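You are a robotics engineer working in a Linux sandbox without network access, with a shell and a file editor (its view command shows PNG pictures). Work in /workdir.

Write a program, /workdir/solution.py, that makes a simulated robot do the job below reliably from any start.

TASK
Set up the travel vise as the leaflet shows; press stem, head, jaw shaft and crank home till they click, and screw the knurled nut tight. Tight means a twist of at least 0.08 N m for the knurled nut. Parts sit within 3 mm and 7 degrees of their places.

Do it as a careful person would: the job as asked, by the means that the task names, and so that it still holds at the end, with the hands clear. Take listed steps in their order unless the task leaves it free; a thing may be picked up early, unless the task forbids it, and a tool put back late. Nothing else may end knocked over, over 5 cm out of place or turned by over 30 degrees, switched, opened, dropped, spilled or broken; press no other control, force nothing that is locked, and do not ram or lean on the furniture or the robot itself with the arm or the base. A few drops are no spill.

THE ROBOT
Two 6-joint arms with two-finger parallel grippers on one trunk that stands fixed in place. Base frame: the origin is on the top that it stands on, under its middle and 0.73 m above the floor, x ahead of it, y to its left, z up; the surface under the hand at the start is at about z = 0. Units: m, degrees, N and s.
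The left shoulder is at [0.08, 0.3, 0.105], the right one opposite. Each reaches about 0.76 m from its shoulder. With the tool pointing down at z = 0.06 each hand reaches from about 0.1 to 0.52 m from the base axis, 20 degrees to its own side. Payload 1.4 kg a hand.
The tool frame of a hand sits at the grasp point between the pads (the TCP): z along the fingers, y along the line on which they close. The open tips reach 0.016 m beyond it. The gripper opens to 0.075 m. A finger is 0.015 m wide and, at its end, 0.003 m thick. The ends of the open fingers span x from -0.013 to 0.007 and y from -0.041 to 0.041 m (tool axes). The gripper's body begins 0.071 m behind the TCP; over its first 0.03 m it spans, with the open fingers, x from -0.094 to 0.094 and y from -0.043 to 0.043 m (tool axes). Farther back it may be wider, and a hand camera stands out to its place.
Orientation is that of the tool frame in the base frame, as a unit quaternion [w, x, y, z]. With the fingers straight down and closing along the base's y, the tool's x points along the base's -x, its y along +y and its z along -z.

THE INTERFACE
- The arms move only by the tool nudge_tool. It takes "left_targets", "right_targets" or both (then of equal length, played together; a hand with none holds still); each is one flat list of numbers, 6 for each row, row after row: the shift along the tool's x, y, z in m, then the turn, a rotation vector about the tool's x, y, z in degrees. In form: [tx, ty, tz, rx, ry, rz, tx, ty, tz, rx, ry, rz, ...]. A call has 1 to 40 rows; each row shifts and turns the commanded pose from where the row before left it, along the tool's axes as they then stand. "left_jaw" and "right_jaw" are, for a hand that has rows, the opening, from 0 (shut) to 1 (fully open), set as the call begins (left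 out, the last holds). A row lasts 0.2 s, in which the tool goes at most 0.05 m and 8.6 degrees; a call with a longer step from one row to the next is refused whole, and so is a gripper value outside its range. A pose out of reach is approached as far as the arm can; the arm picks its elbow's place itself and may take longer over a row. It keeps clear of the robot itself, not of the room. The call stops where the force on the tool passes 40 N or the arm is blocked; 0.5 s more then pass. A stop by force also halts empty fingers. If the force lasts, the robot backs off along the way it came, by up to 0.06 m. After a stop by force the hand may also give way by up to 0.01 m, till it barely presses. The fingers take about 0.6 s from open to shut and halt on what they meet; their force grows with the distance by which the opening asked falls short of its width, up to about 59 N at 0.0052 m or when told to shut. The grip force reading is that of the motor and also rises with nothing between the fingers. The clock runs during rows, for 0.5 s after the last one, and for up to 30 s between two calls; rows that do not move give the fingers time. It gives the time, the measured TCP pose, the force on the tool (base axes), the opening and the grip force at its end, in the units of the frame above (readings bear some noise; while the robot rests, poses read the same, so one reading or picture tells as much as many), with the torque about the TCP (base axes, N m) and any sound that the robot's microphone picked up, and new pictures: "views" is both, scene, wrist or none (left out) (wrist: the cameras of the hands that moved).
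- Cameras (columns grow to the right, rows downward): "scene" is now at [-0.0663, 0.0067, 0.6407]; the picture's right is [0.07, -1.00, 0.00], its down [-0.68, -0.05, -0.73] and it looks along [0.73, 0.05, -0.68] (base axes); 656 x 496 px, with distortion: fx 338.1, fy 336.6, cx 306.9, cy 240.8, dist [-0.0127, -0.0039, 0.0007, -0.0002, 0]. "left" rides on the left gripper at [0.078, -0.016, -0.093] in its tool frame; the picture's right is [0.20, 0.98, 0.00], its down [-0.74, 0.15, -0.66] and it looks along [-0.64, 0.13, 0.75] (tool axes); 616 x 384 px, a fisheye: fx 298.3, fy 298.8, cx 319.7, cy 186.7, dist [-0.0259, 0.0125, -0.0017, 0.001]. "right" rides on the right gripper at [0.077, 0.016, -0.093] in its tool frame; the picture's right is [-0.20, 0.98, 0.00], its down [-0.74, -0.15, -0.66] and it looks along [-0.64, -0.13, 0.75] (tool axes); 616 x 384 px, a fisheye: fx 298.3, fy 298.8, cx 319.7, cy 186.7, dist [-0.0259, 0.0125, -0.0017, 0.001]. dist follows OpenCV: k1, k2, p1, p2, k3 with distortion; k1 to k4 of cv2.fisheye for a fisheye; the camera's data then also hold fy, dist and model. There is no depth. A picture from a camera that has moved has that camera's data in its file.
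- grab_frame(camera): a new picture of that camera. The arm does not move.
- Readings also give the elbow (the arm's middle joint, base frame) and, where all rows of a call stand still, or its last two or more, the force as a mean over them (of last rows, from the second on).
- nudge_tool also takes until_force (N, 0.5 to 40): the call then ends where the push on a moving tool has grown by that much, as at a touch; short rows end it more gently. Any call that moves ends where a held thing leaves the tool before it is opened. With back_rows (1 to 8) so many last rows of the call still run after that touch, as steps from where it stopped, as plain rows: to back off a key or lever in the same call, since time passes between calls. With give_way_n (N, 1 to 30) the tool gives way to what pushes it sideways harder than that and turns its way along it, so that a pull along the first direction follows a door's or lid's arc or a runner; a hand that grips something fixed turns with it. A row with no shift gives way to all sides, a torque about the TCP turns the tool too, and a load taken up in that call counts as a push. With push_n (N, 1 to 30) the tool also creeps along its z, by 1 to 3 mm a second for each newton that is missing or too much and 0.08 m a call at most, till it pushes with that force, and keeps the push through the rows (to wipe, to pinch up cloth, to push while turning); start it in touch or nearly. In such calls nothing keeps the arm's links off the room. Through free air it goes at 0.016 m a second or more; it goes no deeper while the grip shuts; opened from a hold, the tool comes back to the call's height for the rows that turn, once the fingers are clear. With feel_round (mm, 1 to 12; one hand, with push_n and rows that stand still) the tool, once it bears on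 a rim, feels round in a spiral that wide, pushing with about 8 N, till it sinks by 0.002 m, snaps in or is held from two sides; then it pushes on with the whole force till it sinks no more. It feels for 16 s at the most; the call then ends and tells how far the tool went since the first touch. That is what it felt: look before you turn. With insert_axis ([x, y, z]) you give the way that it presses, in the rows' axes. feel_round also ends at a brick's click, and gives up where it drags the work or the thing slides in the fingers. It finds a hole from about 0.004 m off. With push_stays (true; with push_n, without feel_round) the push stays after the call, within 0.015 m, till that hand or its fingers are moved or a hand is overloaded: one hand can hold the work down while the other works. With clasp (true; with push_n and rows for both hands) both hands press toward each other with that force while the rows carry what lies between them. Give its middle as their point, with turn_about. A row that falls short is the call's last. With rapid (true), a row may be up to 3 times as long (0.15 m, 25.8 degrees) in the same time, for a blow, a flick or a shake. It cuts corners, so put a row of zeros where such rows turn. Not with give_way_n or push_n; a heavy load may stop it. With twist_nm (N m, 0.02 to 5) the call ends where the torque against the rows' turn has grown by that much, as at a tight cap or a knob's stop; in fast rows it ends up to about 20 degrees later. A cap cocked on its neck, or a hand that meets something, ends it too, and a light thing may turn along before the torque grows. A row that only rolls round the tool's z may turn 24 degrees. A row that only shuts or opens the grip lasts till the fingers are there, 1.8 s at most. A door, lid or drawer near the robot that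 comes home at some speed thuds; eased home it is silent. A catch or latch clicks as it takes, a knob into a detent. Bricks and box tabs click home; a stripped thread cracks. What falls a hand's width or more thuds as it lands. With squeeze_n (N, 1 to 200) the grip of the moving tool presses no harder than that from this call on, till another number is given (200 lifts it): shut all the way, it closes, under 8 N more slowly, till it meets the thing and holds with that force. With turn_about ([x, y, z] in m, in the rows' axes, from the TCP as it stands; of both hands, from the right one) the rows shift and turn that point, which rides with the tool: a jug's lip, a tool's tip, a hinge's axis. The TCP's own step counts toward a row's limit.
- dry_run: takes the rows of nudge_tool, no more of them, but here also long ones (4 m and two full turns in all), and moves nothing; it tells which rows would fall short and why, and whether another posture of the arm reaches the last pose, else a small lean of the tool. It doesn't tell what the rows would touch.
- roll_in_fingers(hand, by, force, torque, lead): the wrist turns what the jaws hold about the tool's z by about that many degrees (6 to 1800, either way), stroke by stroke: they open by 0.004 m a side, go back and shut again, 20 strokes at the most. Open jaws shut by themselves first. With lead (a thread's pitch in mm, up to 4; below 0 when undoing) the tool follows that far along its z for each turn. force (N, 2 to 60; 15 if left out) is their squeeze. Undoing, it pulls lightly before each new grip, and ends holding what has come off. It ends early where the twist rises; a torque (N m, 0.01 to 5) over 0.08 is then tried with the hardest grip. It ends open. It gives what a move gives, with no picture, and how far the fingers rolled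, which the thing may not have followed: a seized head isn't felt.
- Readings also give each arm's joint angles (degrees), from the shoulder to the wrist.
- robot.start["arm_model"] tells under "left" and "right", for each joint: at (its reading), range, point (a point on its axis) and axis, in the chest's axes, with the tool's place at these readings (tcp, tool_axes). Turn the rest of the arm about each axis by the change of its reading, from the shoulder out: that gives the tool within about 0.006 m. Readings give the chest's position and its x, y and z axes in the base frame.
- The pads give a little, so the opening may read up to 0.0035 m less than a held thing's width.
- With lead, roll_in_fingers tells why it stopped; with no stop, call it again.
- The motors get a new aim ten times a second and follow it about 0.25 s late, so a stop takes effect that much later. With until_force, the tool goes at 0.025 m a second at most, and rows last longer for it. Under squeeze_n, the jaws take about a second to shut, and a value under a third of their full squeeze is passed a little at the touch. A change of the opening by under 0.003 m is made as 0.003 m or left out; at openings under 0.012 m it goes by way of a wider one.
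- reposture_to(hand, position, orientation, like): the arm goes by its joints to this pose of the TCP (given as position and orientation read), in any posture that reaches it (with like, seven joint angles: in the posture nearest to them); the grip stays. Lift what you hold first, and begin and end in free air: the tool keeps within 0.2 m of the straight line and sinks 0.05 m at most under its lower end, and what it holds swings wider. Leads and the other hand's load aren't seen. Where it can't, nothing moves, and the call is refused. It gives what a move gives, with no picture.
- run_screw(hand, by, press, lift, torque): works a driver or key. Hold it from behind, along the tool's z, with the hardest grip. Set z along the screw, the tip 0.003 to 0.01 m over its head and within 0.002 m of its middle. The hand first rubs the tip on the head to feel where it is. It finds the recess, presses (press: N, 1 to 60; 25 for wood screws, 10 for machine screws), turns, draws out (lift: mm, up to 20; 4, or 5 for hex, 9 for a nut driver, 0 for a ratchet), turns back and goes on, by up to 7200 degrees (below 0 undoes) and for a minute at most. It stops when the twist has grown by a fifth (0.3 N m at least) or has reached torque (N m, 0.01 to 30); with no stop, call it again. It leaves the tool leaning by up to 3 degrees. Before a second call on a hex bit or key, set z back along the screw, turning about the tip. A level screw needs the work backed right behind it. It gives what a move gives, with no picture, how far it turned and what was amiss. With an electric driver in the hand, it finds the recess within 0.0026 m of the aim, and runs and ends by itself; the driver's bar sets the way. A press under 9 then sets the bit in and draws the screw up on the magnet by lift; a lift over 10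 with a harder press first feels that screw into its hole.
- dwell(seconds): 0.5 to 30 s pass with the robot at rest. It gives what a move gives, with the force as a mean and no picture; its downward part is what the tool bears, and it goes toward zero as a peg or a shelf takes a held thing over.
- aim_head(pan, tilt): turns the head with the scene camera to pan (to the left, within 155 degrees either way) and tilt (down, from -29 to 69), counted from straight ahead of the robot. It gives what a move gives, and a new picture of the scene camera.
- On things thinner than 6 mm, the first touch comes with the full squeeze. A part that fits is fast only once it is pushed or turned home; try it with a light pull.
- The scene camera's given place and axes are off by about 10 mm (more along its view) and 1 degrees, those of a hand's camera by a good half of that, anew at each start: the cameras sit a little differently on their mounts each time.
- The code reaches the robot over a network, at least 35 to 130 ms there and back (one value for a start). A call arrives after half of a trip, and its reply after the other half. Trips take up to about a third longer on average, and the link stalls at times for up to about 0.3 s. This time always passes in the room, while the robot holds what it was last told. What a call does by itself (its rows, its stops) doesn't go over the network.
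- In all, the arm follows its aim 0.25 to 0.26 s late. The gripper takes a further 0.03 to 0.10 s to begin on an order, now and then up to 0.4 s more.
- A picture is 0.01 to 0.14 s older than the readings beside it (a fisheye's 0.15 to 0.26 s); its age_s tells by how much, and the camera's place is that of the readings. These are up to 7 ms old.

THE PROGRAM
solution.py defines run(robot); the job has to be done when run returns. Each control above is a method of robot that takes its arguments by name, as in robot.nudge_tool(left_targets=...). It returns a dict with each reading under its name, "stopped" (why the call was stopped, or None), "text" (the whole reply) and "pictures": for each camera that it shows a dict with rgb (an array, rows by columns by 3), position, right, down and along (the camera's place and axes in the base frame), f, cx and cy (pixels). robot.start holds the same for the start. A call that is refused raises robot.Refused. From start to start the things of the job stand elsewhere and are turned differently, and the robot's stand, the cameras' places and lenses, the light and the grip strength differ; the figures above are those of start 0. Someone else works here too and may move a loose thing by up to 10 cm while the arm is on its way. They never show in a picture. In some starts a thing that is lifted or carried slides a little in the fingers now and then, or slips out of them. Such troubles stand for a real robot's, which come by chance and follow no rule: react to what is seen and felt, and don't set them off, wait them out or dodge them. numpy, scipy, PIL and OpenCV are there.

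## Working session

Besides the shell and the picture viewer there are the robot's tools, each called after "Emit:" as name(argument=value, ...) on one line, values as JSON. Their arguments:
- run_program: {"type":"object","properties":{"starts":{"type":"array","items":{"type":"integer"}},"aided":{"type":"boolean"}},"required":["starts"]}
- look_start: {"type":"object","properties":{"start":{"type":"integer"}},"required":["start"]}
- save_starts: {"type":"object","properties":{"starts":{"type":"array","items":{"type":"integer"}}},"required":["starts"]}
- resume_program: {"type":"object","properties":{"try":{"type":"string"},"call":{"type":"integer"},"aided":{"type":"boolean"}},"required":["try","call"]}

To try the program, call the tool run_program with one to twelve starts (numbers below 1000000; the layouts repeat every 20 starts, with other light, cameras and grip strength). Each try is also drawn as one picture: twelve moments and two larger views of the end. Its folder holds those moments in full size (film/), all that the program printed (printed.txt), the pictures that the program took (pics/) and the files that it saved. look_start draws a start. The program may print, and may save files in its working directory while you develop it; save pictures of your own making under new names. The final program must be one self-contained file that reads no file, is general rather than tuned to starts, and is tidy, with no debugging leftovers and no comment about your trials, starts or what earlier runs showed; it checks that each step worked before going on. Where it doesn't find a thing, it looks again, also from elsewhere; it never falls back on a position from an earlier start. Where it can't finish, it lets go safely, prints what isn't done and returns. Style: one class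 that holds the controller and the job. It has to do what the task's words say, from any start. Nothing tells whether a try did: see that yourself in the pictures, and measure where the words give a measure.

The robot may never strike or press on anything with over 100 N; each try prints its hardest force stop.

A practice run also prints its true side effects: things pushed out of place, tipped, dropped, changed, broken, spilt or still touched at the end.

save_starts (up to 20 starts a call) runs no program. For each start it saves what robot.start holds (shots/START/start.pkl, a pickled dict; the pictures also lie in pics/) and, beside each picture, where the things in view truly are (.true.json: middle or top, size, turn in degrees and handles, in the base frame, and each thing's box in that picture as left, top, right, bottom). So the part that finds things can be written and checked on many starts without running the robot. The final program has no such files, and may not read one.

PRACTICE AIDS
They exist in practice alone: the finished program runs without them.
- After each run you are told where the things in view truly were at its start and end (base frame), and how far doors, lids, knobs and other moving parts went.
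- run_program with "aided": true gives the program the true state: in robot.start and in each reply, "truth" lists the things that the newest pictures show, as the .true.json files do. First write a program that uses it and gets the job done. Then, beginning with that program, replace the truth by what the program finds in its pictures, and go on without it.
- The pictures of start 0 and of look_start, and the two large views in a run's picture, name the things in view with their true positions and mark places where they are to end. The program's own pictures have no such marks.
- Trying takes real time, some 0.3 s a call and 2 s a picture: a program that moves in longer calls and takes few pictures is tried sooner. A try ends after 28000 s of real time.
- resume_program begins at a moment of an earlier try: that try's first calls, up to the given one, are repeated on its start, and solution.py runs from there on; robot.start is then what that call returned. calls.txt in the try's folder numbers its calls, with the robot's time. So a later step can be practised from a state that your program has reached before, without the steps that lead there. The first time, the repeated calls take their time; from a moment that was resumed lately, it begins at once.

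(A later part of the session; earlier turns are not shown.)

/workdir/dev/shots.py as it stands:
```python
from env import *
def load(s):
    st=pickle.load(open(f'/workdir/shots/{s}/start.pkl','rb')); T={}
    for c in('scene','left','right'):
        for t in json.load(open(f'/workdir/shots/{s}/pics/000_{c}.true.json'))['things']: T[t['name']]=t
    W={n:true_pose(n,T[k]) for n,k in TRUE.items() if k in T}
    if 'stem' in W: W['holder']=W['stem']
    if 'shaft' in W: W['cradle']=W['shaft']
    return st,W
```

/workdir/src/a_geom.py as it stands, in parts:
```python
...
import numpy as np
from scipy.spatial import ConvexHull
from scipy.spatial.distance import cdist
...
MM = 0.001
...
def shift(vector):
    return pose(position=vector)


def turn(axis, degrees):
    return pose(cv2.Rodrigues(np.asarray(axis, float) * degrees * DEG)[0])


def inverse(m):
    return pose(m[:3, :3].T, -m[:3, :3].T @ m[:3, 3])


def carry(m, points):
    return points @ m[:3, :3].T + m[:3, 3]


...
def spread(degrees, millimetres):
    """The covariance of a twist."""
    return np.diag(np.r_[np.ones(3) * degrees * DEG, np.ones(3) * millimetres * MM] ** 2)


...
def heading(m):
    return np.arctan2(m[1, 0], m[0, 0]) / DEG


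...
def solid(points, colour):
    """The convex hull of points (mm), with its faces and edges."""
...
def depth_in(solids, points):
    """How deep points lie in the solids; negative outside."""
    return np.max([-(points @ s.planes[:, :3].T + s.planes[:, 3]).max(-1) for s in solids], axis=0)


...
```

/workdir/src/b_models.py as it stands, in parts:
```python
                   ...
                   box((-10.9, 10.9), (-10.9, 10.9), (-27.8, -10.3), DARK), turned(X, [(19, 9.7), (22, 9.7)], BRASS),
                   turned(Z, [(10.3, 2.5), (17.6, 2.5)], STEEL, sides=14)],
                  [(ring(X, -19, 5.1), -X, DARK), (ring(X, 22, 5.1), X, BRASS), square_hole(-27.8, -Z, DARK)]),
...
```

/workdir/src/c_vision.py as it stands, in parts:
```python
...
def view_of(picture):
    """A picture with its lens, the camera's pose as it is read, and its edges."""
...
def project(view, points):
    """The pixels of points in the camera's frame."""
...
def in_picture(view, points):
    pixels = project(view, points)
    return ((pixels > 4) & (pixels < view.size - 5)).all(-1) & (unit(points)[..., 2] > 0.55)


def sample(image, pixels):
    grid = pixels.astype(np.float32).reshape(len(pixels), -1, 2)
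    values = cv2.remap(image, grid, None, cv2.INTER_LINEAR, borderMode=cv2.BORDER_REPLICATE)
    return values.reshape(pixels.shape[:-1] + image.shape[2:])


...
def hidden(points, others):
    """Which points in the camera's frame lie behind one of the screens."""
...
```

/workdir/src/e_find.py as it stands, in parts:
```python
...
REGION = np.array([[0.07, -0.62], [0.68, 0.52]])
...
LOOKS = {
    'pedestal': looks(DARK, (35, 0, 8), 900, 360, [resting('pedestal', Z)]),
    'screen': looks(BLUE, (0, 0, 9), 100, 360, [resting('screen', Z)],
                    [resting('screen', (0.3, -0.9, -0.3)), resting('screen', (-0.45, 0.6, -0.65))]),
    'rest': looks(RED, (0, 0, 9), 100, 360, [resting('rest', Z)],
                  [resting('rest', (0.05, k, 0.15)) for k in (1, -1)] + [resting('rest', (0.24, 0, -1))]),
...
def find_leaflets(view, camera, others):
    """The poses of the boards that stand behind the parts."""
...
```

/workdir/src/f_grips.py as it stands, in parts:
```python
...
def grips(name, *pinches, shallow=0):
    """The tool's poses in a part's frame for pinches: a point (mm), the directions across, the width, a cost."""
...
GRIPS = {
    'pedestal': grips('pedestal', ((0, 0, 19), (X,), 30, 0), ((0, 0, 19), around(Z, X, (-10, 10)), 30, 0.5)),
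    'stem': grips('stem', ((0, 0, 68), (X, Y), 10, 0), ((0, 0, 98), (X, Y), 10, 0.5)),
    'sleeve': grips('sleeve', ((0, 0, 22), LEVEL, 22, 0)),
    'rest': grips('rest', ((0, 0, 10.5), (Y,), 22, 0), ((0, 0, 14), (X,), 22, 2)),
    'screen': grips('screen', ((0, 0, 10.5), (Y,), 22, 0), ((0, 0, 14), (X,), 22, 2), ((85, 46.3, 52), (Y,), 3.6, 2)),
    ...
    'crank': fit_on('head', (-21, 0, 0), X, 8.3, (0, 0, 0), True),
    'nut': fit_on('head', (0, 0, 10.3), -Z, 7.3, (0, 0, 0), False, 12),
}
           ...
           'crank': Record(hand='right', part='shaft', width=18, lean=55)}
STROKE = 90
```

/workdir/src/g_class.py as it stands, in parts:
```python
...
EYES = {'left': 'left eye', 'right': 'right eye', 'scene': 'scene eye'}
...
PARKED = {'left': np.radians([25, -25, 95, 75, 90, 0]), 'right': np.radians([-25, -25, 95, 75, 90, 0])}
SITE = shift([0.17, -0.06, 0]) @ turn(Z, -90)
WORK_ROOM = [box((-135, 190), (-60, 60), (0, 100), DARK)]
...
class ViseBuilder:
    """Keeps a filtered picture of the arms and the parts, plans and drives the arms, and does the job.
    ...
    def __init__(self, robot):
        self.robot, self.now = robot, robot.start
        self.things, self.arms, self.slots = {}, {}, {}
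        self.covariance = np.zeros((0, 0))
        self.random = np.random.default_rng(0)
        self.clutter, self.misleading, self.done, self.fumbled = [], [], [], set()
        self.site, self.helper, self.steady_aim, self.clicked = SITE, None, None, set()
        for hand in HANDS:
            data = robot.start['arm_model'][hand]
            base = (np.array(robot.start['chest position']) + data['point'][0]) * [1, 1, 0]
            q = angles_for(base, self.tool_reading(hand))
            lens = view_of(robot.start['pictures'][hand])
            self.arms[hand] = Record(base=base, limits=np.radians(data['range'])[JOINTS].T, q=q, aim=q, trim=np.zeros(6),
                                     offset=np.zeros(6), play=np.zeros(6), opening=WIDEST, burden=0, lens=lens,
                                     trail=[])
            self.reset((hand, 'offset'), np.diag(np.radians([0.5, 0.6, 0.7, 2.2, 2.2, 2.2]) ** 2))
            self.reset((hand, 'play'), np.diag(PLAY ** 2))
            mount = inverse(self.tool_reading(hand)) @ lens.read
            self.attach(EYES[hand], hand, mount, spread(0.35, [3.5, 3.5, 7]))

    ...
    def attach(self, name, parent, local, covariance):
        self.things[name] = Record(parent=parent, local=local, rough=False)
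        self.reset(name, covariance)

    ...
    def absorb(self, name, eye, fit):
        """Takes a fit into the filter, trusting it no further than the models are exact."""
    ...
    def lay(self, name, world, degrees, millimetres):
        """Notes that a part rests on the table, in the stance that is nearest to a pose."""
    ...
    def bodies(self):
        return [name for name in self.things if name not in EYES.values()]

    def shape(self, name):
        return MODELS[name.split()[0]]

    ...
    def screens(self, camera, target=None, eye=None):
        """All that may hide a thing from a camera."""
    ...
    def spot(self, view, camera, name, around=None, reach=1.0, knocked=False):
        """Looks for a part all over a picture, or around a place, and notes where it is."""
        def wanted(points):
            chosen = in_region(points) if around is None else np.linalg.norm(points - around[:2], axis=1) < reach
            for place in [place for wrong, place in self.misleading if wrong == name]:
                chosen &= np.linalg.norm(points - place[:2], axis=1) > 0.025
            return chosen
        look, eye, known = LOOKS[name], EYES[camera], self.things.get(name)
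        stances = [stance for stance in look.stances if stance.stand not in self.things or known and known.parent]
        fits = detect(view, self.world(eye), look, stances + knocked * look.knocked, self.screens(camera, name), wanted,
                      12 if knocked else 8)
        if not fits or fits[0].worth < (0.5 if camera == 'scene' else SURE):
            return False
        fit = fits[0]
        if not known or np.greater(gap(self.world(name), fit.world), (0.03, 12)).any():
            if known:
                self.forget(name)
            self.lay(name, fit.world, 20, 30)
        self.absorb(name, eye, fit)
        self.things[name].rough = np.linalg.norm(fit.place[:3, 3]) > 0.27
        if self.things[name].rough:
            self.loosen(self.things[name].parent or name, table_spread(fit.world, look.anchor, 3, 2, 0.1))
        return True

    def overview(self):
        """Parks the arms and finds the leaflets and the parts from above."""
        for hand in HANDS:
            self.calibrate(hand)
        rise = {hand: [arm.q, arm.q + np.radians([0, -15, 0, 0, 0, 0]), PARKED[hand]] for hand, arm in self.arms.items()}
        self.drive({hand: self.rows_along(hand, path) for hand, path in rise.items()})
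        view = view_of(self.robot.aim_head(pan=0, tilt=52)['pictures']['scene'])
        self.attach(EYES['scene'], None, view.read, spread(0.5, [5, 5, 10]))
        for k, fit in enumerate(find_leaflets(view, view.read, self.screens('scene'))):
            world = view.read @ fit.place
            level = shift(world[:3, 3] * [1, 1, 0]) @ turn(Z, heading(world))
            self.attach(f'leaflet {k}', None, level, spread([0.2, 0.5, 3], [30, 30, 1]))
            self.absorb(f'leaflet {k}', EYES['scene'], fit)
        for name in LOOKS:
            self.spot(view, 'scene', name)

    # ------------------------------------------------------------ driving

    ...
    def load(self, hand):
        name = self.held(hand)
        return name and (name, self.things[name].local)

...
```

View /workdir/v/lay.png

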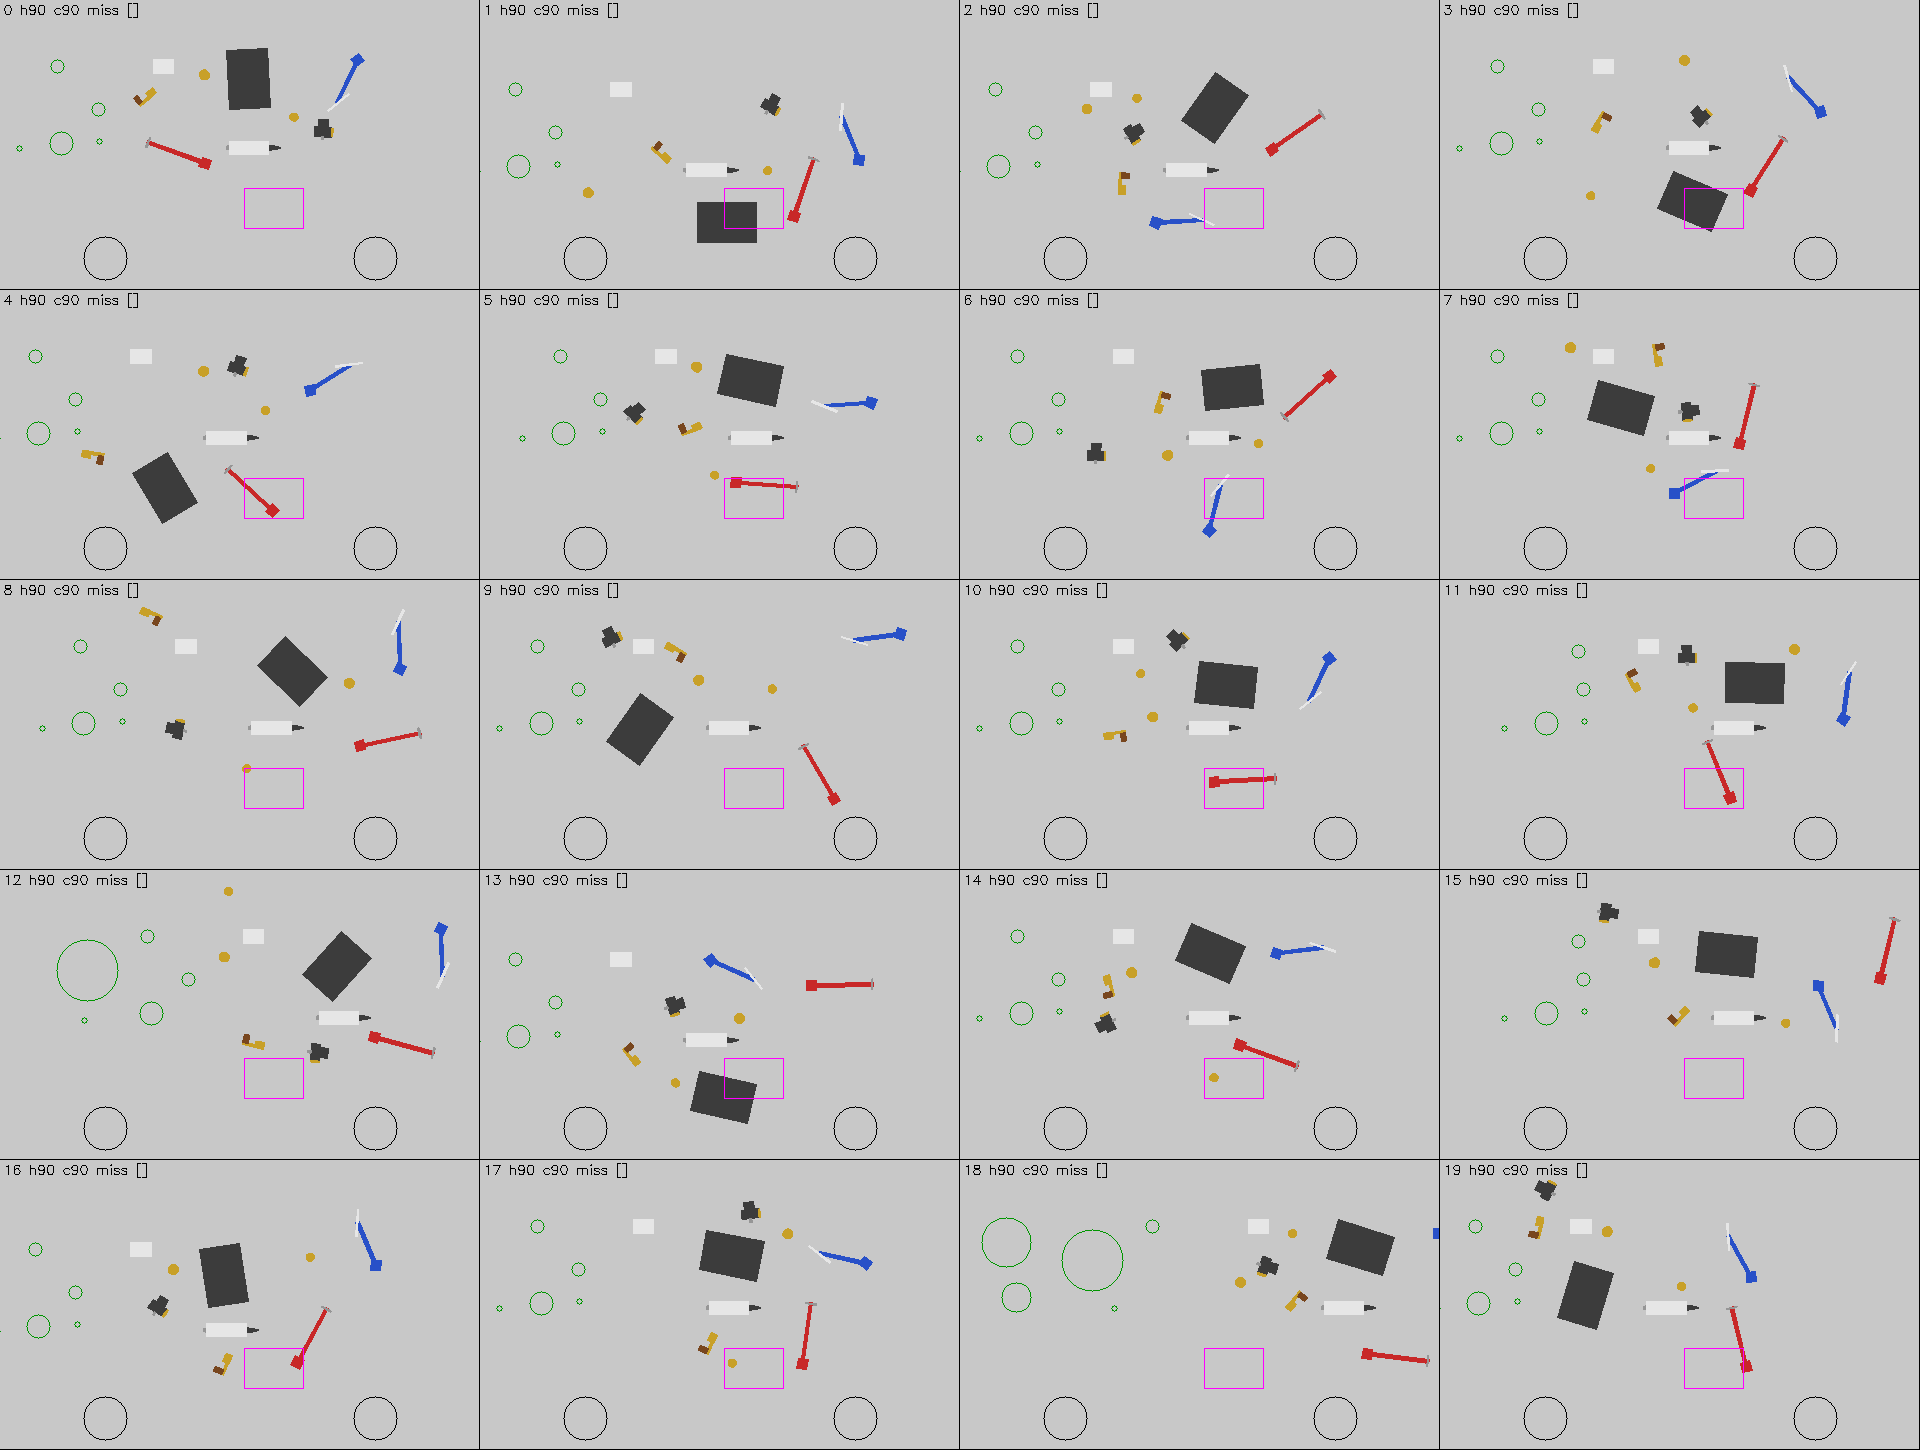

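```bash
cd /workdir; ls shots | tr '\n' ' '; python - <<'E'
import cv2,numpy as np,glob
ims=[cv2.imread(f'shots/{s}/pics/000_scene.png')[130:430] for s in (4,12,18,19,13,11)]
cv2.imwrite('v/a.jpg',cv2.resize(np.vstack([np.hstack(ims[i:i+2]) for i in range(0,6,2)]),None,fx=1.3,fy=1.3,interpolation=cv2.INTER_CUBIC))
E
```

```text
0 1 10 11 12 13 14 15 16 17 18 19 2 3 4 5 6 7 8 9 
```

View /workdir/v/a.jpg

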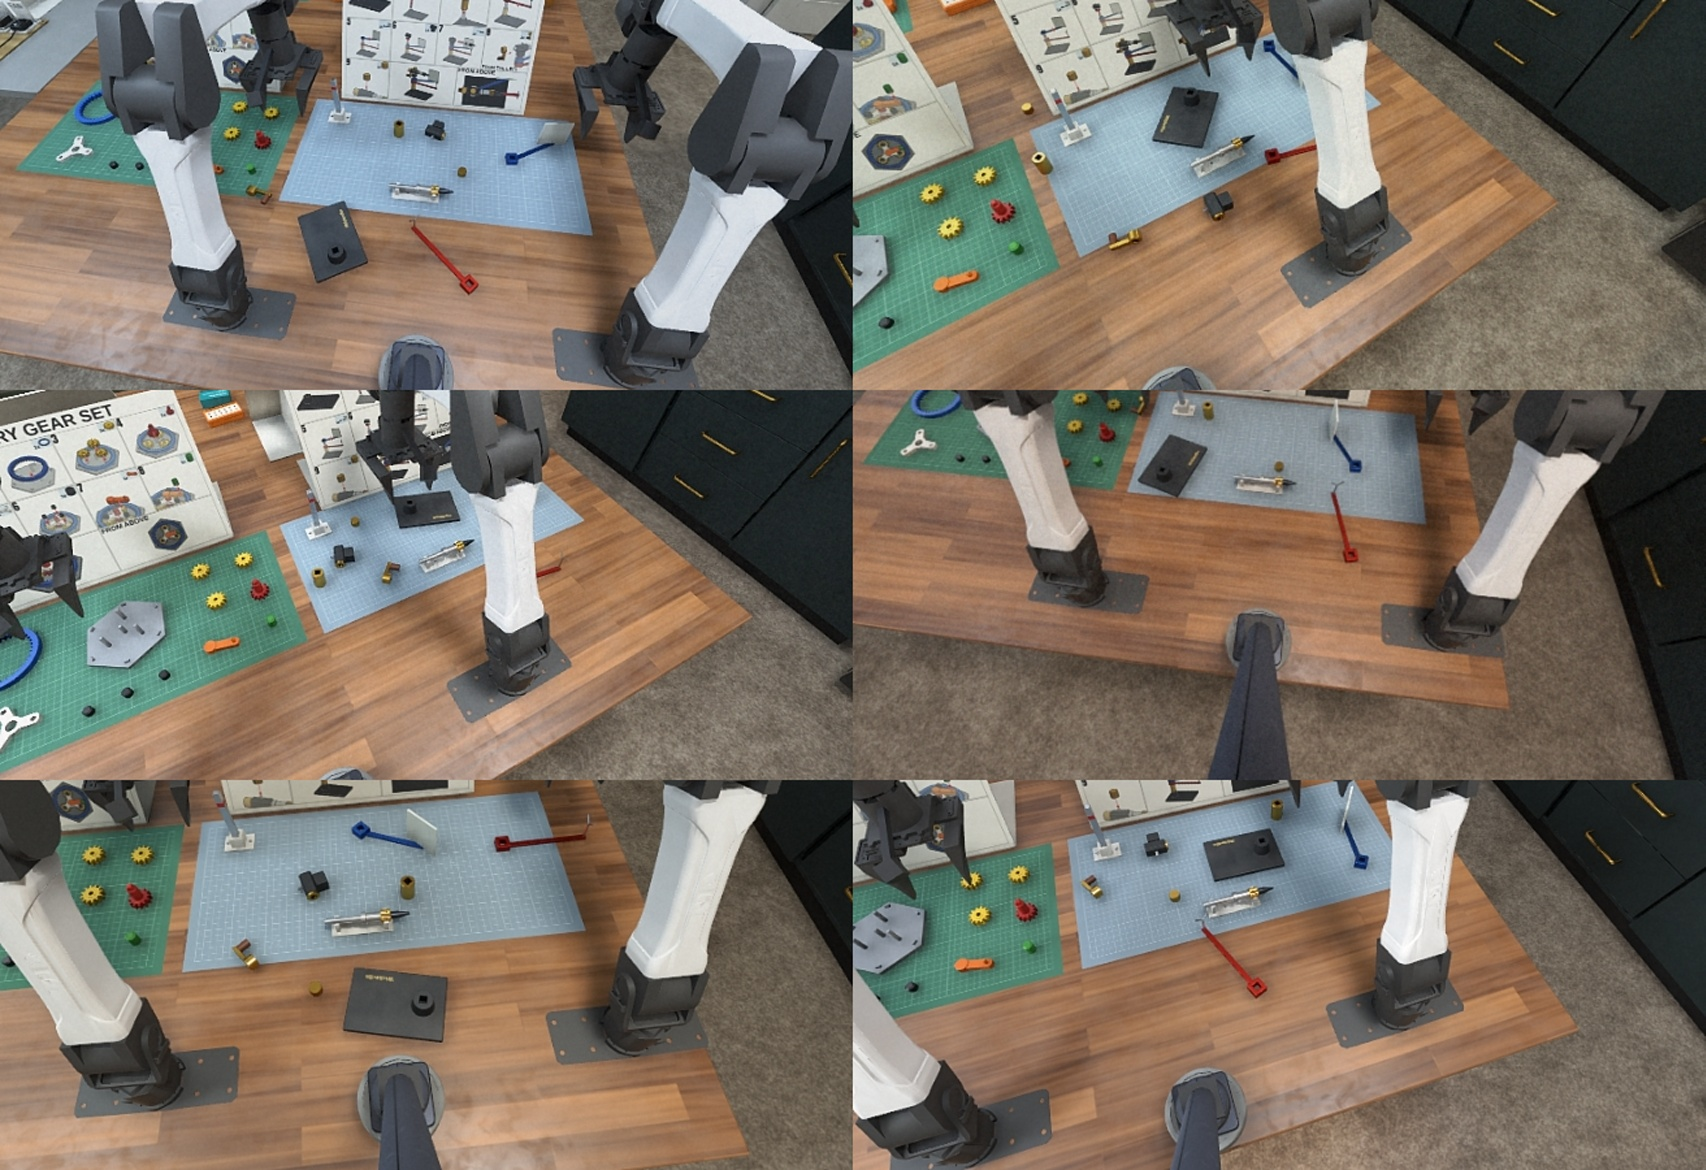

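```bash
cd /workdir; cp -r src /tmp/src_bak1; python - <<'E'
import re
def sub(f,a,b,n=1):
    s=open(f).read(); assert s.count(a)>=1,(f,a); open(f,'w').write(s.replace(a,b) if n==0 else s.replace(a,b,n))
sub('src/a_geom.py',"[(10.3, 2.5), (17.6, 2.5)]","[(10.3, 2.5), (18.2, 2.5)]")
sub('src/f_grips.py',"(0, 0, 10.3), -Z, 7.3,","(0, 0, 10.3), -Z, 7.9,")
sub('src/f_grips.py',"STROKE = 90\n","STROKE, TIGHT = 140, 0.08\n")
sub('src/g_class.py',"SITE = shift([0.17, -0.06, 0]) @ turn(Z, -90)","SITE = shift([0.185, -0.06, 0]) @ turn(Z, -76)")
sub('src/g_class.py',"self.site, self.helper, self.steady_aim, self.clicked = SITE, None, None, set()",
 "self.site, self.helper, self.steady_aim, self.clicked = SITE, None, None, set()\n        self.penalties = {name: np.zeros((len(HANDS), len(grips.poses))) for name, grips in GRIPS.items()}")
sub('src/g_class.py',"""        return [name for name in self.things if name not in EYES.values()]
""","""        return [name for name in self.things if name not in EYES.values() and self.located(name)]

    def located(self, name):
        return name in (None, *HANDS) or name in self.things and self.located(self.things[name].parent)
""")
sub('src/g_class.py',"""        for name in LOOKS:
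            self.spot(view, 'scene', name)
""","""        for name in LOOKS:
            self.spot(view, 'scene', name)
        self.clutter = find_clutter(view, self.world(EYES['scene']), self.screens('scene'))
""")
sub('src/g_class.py',"""            self.lay(name, fit.world, 20, 30)
""","""            self.lay(name, fit.world, 20, 30)
            spots = carry(fit.world, fit.stance.shape.spots) * [1, 1, 0] + 2 * MM * Z
            self.clutter = [item for item in self.clutter if (depth_in(item[0], spots) > 0).mean() < 0.15]
""")
open('src/e_find.py','a').write('''def find_clutter(view, camera, others):
    """Obstacles for whatever else stands out from the table: a prism over each patch, as high as it can be."""
    step = 2.5 * MM
    grid = np.stack(np.meshgrid(*(np.arange(a, b, step) for a, b in REGION.T), [0], indexing='ij'), -1)[:, :, 0]
    points = carry(inverse(camera), grid)
    top = sample(cv2.GaussianBlur(view.rgb, (0, 0), 0.8), project(view, points))
    usual = cv2.medianBlur(top.astype(np.uint8), 31)
    covered = hidden(points.reshape(-1, 3), others).reshape(top.shape[:2]) | ~in_picture(view, points)
    odd = np.abs(np.log((top + 15) / (usual + 15.0))).max(2) > 0.3
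    odd &= cv2.dilate(covered.astype(np.uint8), np.ones((5, 5), np.uint8)) == 0
    count, patches = cv2.connectedComponents(cv2.morphologyEx(odd.astype(np.uint8), cv2.MORPH_OPEN, np.ones((3, 3))))
    found = []
    for patch in (grid[patches == k] for k in range(1, count)):
        away = np.linalg.norm(patch[:, :2] - camera[:2, 3], axis=1)
        height = min(np.ptp(away) * camera[2, 3] / away.max(), 0.045)
        if 12 < len(patch) < 3000:
            found.append(([solid(np.vstack([patch, patch + height * Z]) / MM, DARK)], np.eye(4), 2 * MM))
    return found


''')
E
cat > dev/t20.py <<'E'
from shots import *
class R: pass
ims=[]
for s in map(int,sys.argv[1:]):
    st,W=load(s); r=R(); r.start=st; j=ViseBuilder(r)
    view=view_of(st['pictures']['scene']); j.attach(EYES['scene'], None, view.read, spread(0.5, [5, 5, 10]))
    for k, fit in enumerate(find_leaflets(view, view.read, j.screens('scene'))):
        world = view.read @ fit.place
        j.attach(f'leaflet {k}', None, shift(world[:3, 3] * [1, 1, 0]) @ turn(Z, heading(world)), spread([0.2, 0.5, 3], [30, 30, 1])); j.absorb(f'leaflet {k}', EYES['scene'], fit)
    for n in LOOKS: j.spot(view,'scene',n)
    t=time.time(); C=find_clutter(view,j.world(EYES['scene']),j.screens('scene')); print(s,len(C),time.time()-t,[n for n in LOOKS if n not in j.things])
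    im=cv2.resize(view.rgb[...,::-1].astype(np.uint8),None,fx=1.5,fy=1.5,interpolation=cv2.INTER_CUBIC)
    for S,_,_ in C:
        p=project(view,carry(inverse(j.world(EYES['scene'])),S[0].corners))*1.5
        cv2.polylines(im,[cv2.convexHull(p.astype(np.int32))],True,(255,0,255),1)
    ims.append(im[150:630])
cv2.imwrite('/workdir/v/a.jpg',np.vstack([np.hstack(ims[i:i+2]) for i in range(0,len(ims),2)]))
E
cd dev; python t20.py 4 12 18 19 13 0
```

```text
Traceback (most recent call last):
  File "<stdin>", line 4, in <module>
  File "<stdin>", line 3, in sub
AssertionError: ('src/a_geom.py', '[(10.3, 2.5), (17.6, 2.5)]')
Traceback (most recent call last):
  File "/workdir/dev/t20.py", line 11, in <module>
    t=time.time(); C=find_clutter(view,j.world(EYES['scene']),j.screens('scene')); print(s,len(C),time.time()-t,[n for n in LOOKS if n not in j.things])
                     ^^^^^^^^^^^^
NameError: name 'find_clutter' is not defined
```

View /workdir/v/a.jpg

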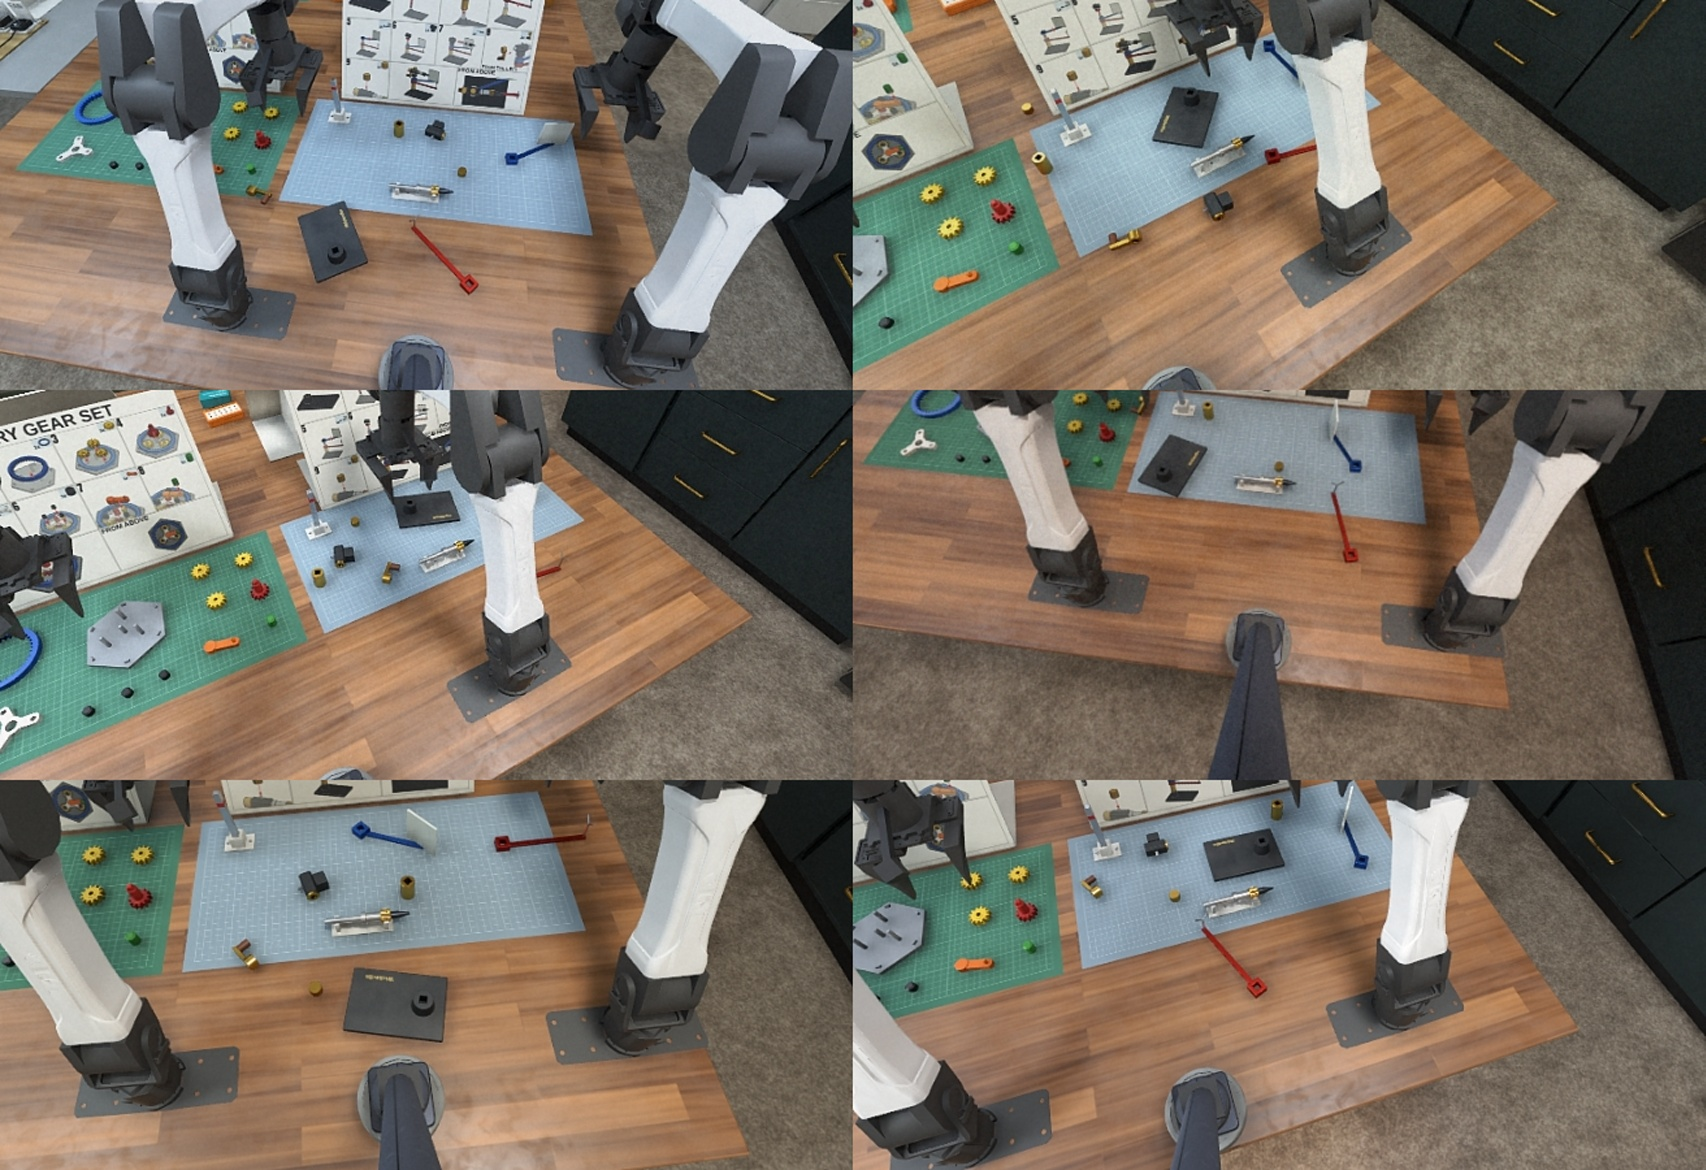

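```bash
cd /workdir; diff -rq src /tmp/src_bak1; cat > dev/ed.py <<'E'
def sub(f,a,b):
    f='/workdir/'+f; s=open(f).read(); assert s.count(a)==1,(f,s.count(a),a); open(f,'w').write(s.replace(a,b))
def add(f,t): open('/workdir/'+f,'a').write(t)
E
cd dev; python - <<'E'
from ed import *
sub('src/b_models.py',"[(10.3, 2.5), (17.6, 2.5)]","[(10.3, 2.5), (18.2, 2.5)]")
sub('src/f_grips.py',"(0, 0, 10.3), -Z, 7.3,","(0, 0, 10.3), -Z, 7.9,")
sub('src/f_grips.py',"STROKE = 90\n","STROKE, TIGHT = 140, 0.08\n")
sub('src/g_class.py',"SITE = shift([0.17, -0.06, 0]) @ turn(Z, -90)","SITE = shift([0.185, -0.06, 0]) @ turn(Z, -76)")
sub('src/g_class.py',"self.site, self.helper, self.steady_aim, self.clicked = SITE, None, None, set()",
 "self.site, self.helper, self.steady_aim, self.clicked = SITE, None, None, set()\n        self.penalties = {name: np.zeros((len(HANDS), len(grips.poses))) for name, grips in GRIPS.items()}")
sub('src/g_class.py',"""        return [name for name in self.things if name not in EYES.values()]
""","""        return [name for name in self.things if name not in EYES.values() and self.located(name)]

    def located(self, name):
        return name in (None, *HANDS) or name in self.things and self.located(self.things[name].parent)
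""")
sub('src/g_class.py',"""        for name in LOOKS:
            self.spot(view, 'scene', name)
""","""        for name in LOOKS:
            self.spot(view, 'scene', name)
        self.clutter = find_clutter(view, self.world(EYES['scene']), self.screens('scene'))
""")
sub('src/g_class.py',"""            self.lay(name, fit.world, 20, 30)
""","""            self.lay(name, fit.world, 20, 30)
            spots = carry(fit.world, fit.stance.shape.spots) * [1, 1, 0] + 2 * MM * Z
            self.clutter = [item for item in self.clutter if (depth_in(item[0], spots) > 0).mean() < 0.15]
""")
add('src/e_find.py','''def find_clutter(view, camera, others):
    """Obstacles for whatever else stands out from the table: a prism over each patch, as high as it can be."""
    step = 2.5 * MM
    grid = np.stack(np.meshgrid(*(np.arange(a, b, step) for a, b in REGION.T), [0], indexing='ij'), -1)[:, :, 0]
    points = carry(inverse(camera), grid)
    top = sample(cv2.GaussianBlur(view.rgb, (0, 0), 0.8), project(view, points))
    usual = cv2.medianBlur(top.astype(np.uint8), 31)
    covered = hidden(points.reshape(-1, 3), others).reshape(top.shape[:2]) | ~in_picture(view, points)
    odd = np.abs(np.log((top + 15) / (usual + 15.0))).max(2) > 0.3
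    odd &= cv2.dilate(covered.astype(np.uint8), np.ones((5, 5), np.uint8)) == 0
    count, patches = cv2.connectedComponents(cv2.morphologyEx(odd.astype(np.uint8), cv2.MORPH_OPEN, np.ones((3, 3))))
    found = []
    for patch in (grid[patches == k] for k in range(1, count)):
        away = np.linalg.norm(patch[:, :2] - camera[:2, 3], axis=1)
        height = min(np.ptp(away) * camera[2, 3] / away.max(), 0.045)
        if 12 < len(patch) < 3000:
            found.append(([solid(np.vstack([patch, patch + height * Z]) / MM, DARK)], np.eye(4), 2 * MM))
    return found


''')
E
rm -f ../v/a.jpg; python t20.py 4 12 18 19 13 0
```

```text
4 15 0.3350391387939453 []
12 17 0.30248117446899414 ['screen', 'rest']
18 27 0.2716364860534668 ['pedestal', 'screen', 'rest', 'shaft']
19 22 0.32073378562927246 ['head']
13 20 0.3341045379638672 []
0 24 0.3384993076324463 []
```

View /workdir/v/a.jpg

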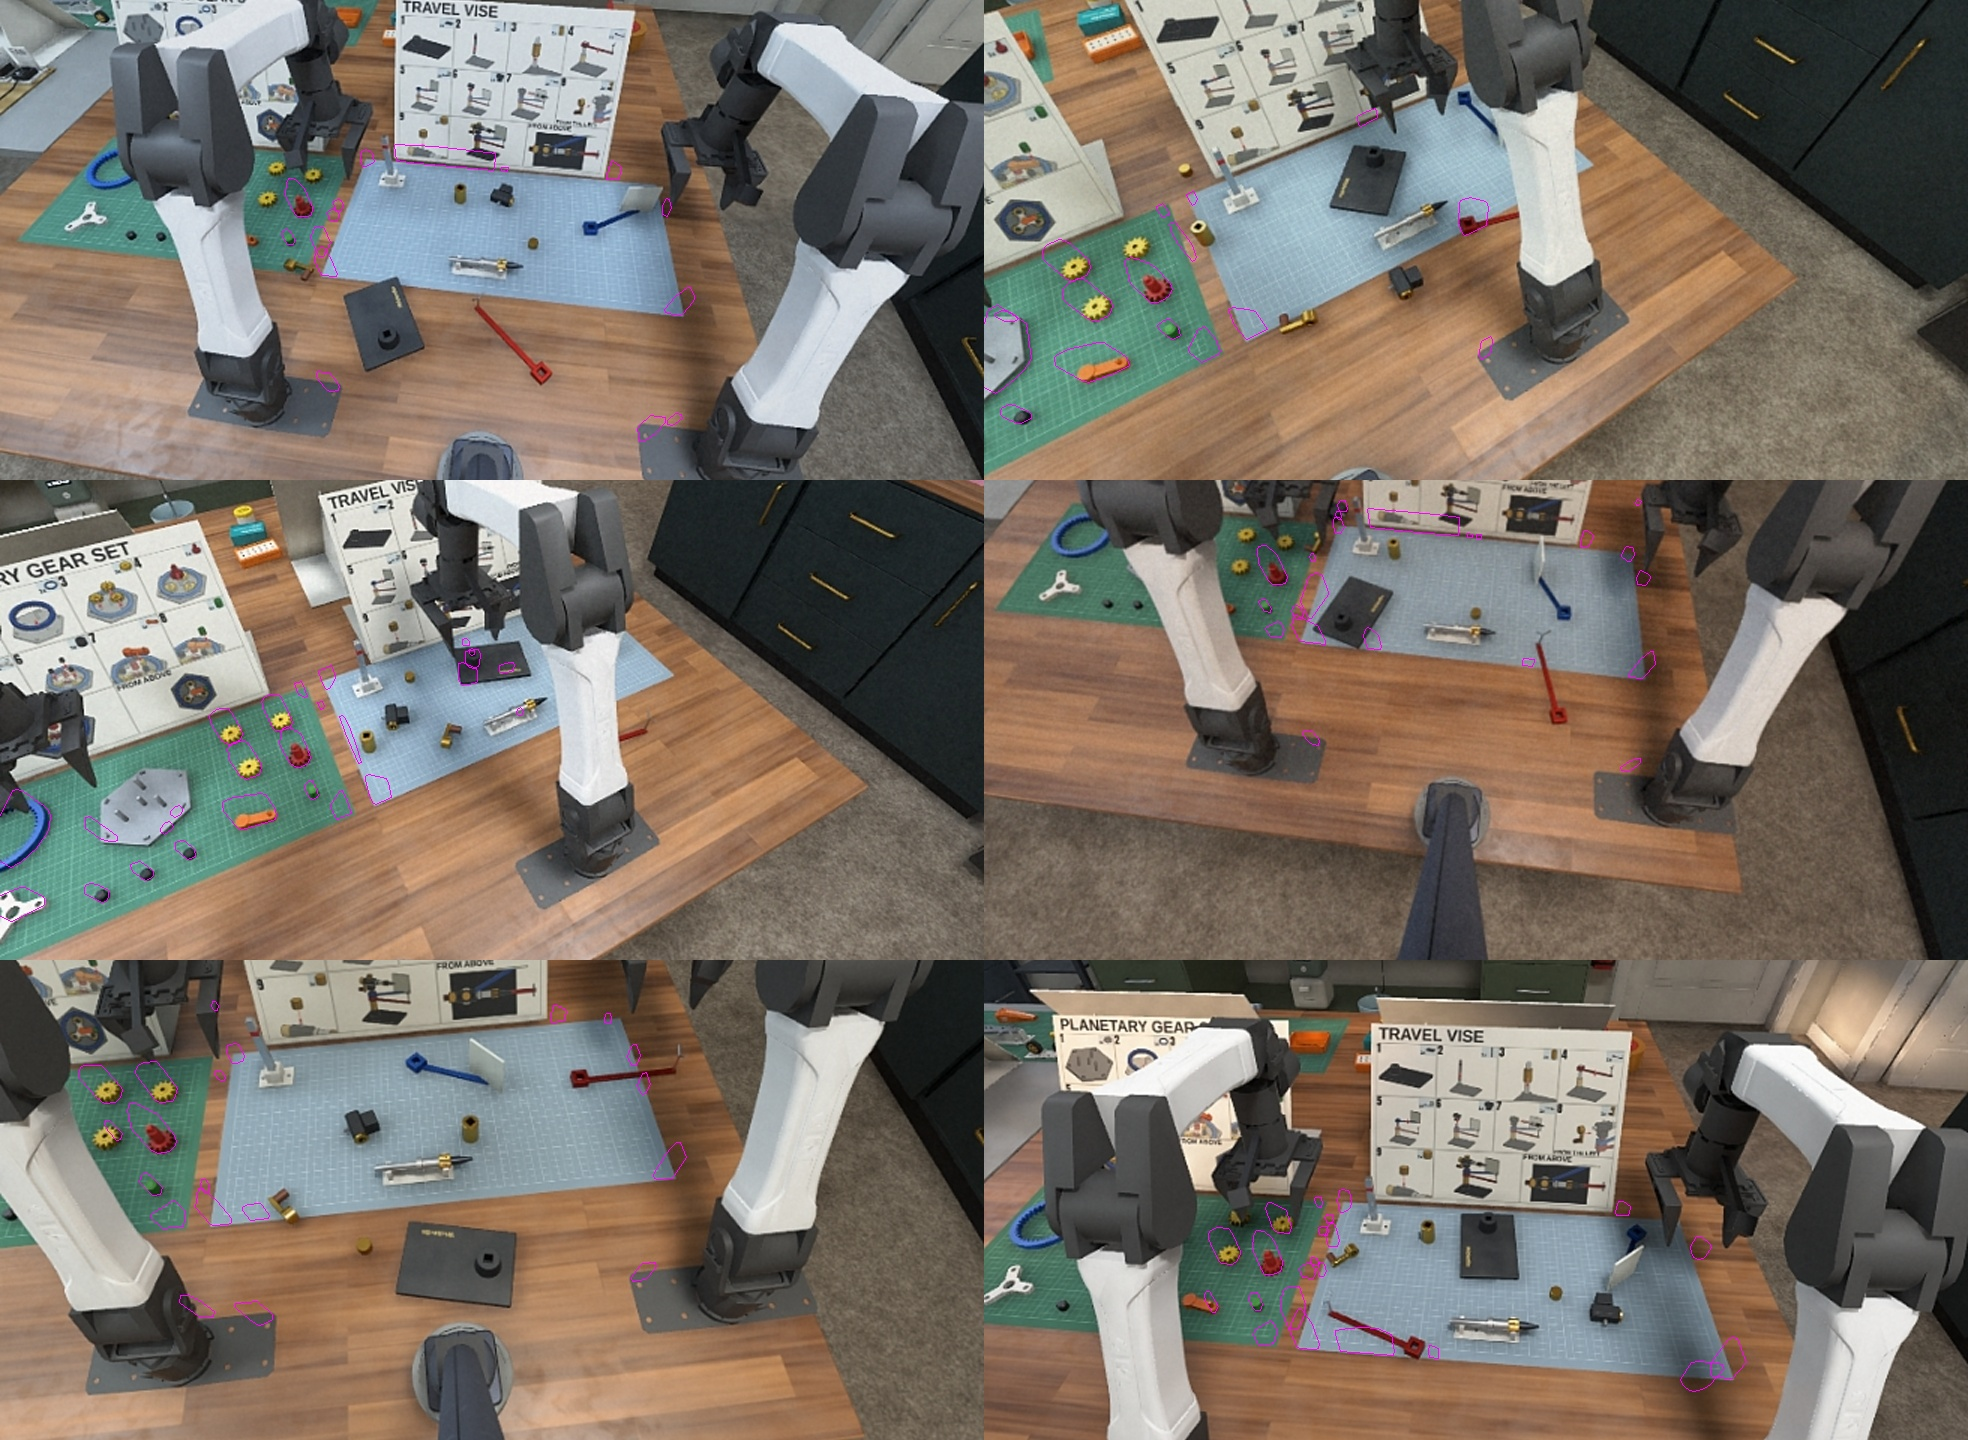

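```bash
cd /workdir/dev; python - <<'E'
from ed import *
sub('src/e_find.py',"""    usual = cv2.medianBlur(top.astype(np.uint8), 31)
    covered = hidden(points.reshape(-1, 3), others).reshape(top.shape[:2]) | ~in_picture(view, points)
    odd = np.abs(np.log((top + 15) / (usual + 15.0))).max(2) > 0.3
    odd &= cv2.dilate(covered.astype(np.uint8), np.ones((5, 5), np.uint8)) == 0
    count, patches = cv2.connectedComponents(cv2.morphologyEx(odd.astype(np.uint8), cv2.MORPH_OPEN, np.ones((3, 3))))
""","""    covered = hidden(points.reshape(-1, 3), others).reshape(top.shape[:2]) | ~in_picture(view, points)
    bare = cv2.dilate(covered.astype(np.uint8), np.ones((5, 5), np.uint8)) == 0
    usual = cv2.medianBlur(top.astype(np.uint8), 41)[::12, ::12][bare[::12, ::12]]
    tones, surfaces = (np.log(colours + 15.0) @ (np.eye(3) - 0.2) for colours in (top, usual))
    odd = bare & (KDTree(surfaces).query(tones)[0] > 0.17)
    count, patches = cv2.connectedComponents(cv2.morphologyEx(odd.astype(np.uint8), cv2.MORPH_OPEN, np.ones((3, 3))))
""")
sub('src/a_geom.py',"import ConvexHull","import ConvexHull, KDTree")
E
rm -f ../v/a.jpg; python t20.py 4 12 18 19 13 0
```

```text
4 3 0.3675961494445801 []
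12 8 0.33437347412109375 ['screen', 'rest']
18 10 0.28760743141174316 ['pedestal', 'screen', 'rest', 'shaft']
19 4 0.3450465202331543 ['head']
13 6 0.3707578182220459 []
0 5 0.35570192337036133 []
```

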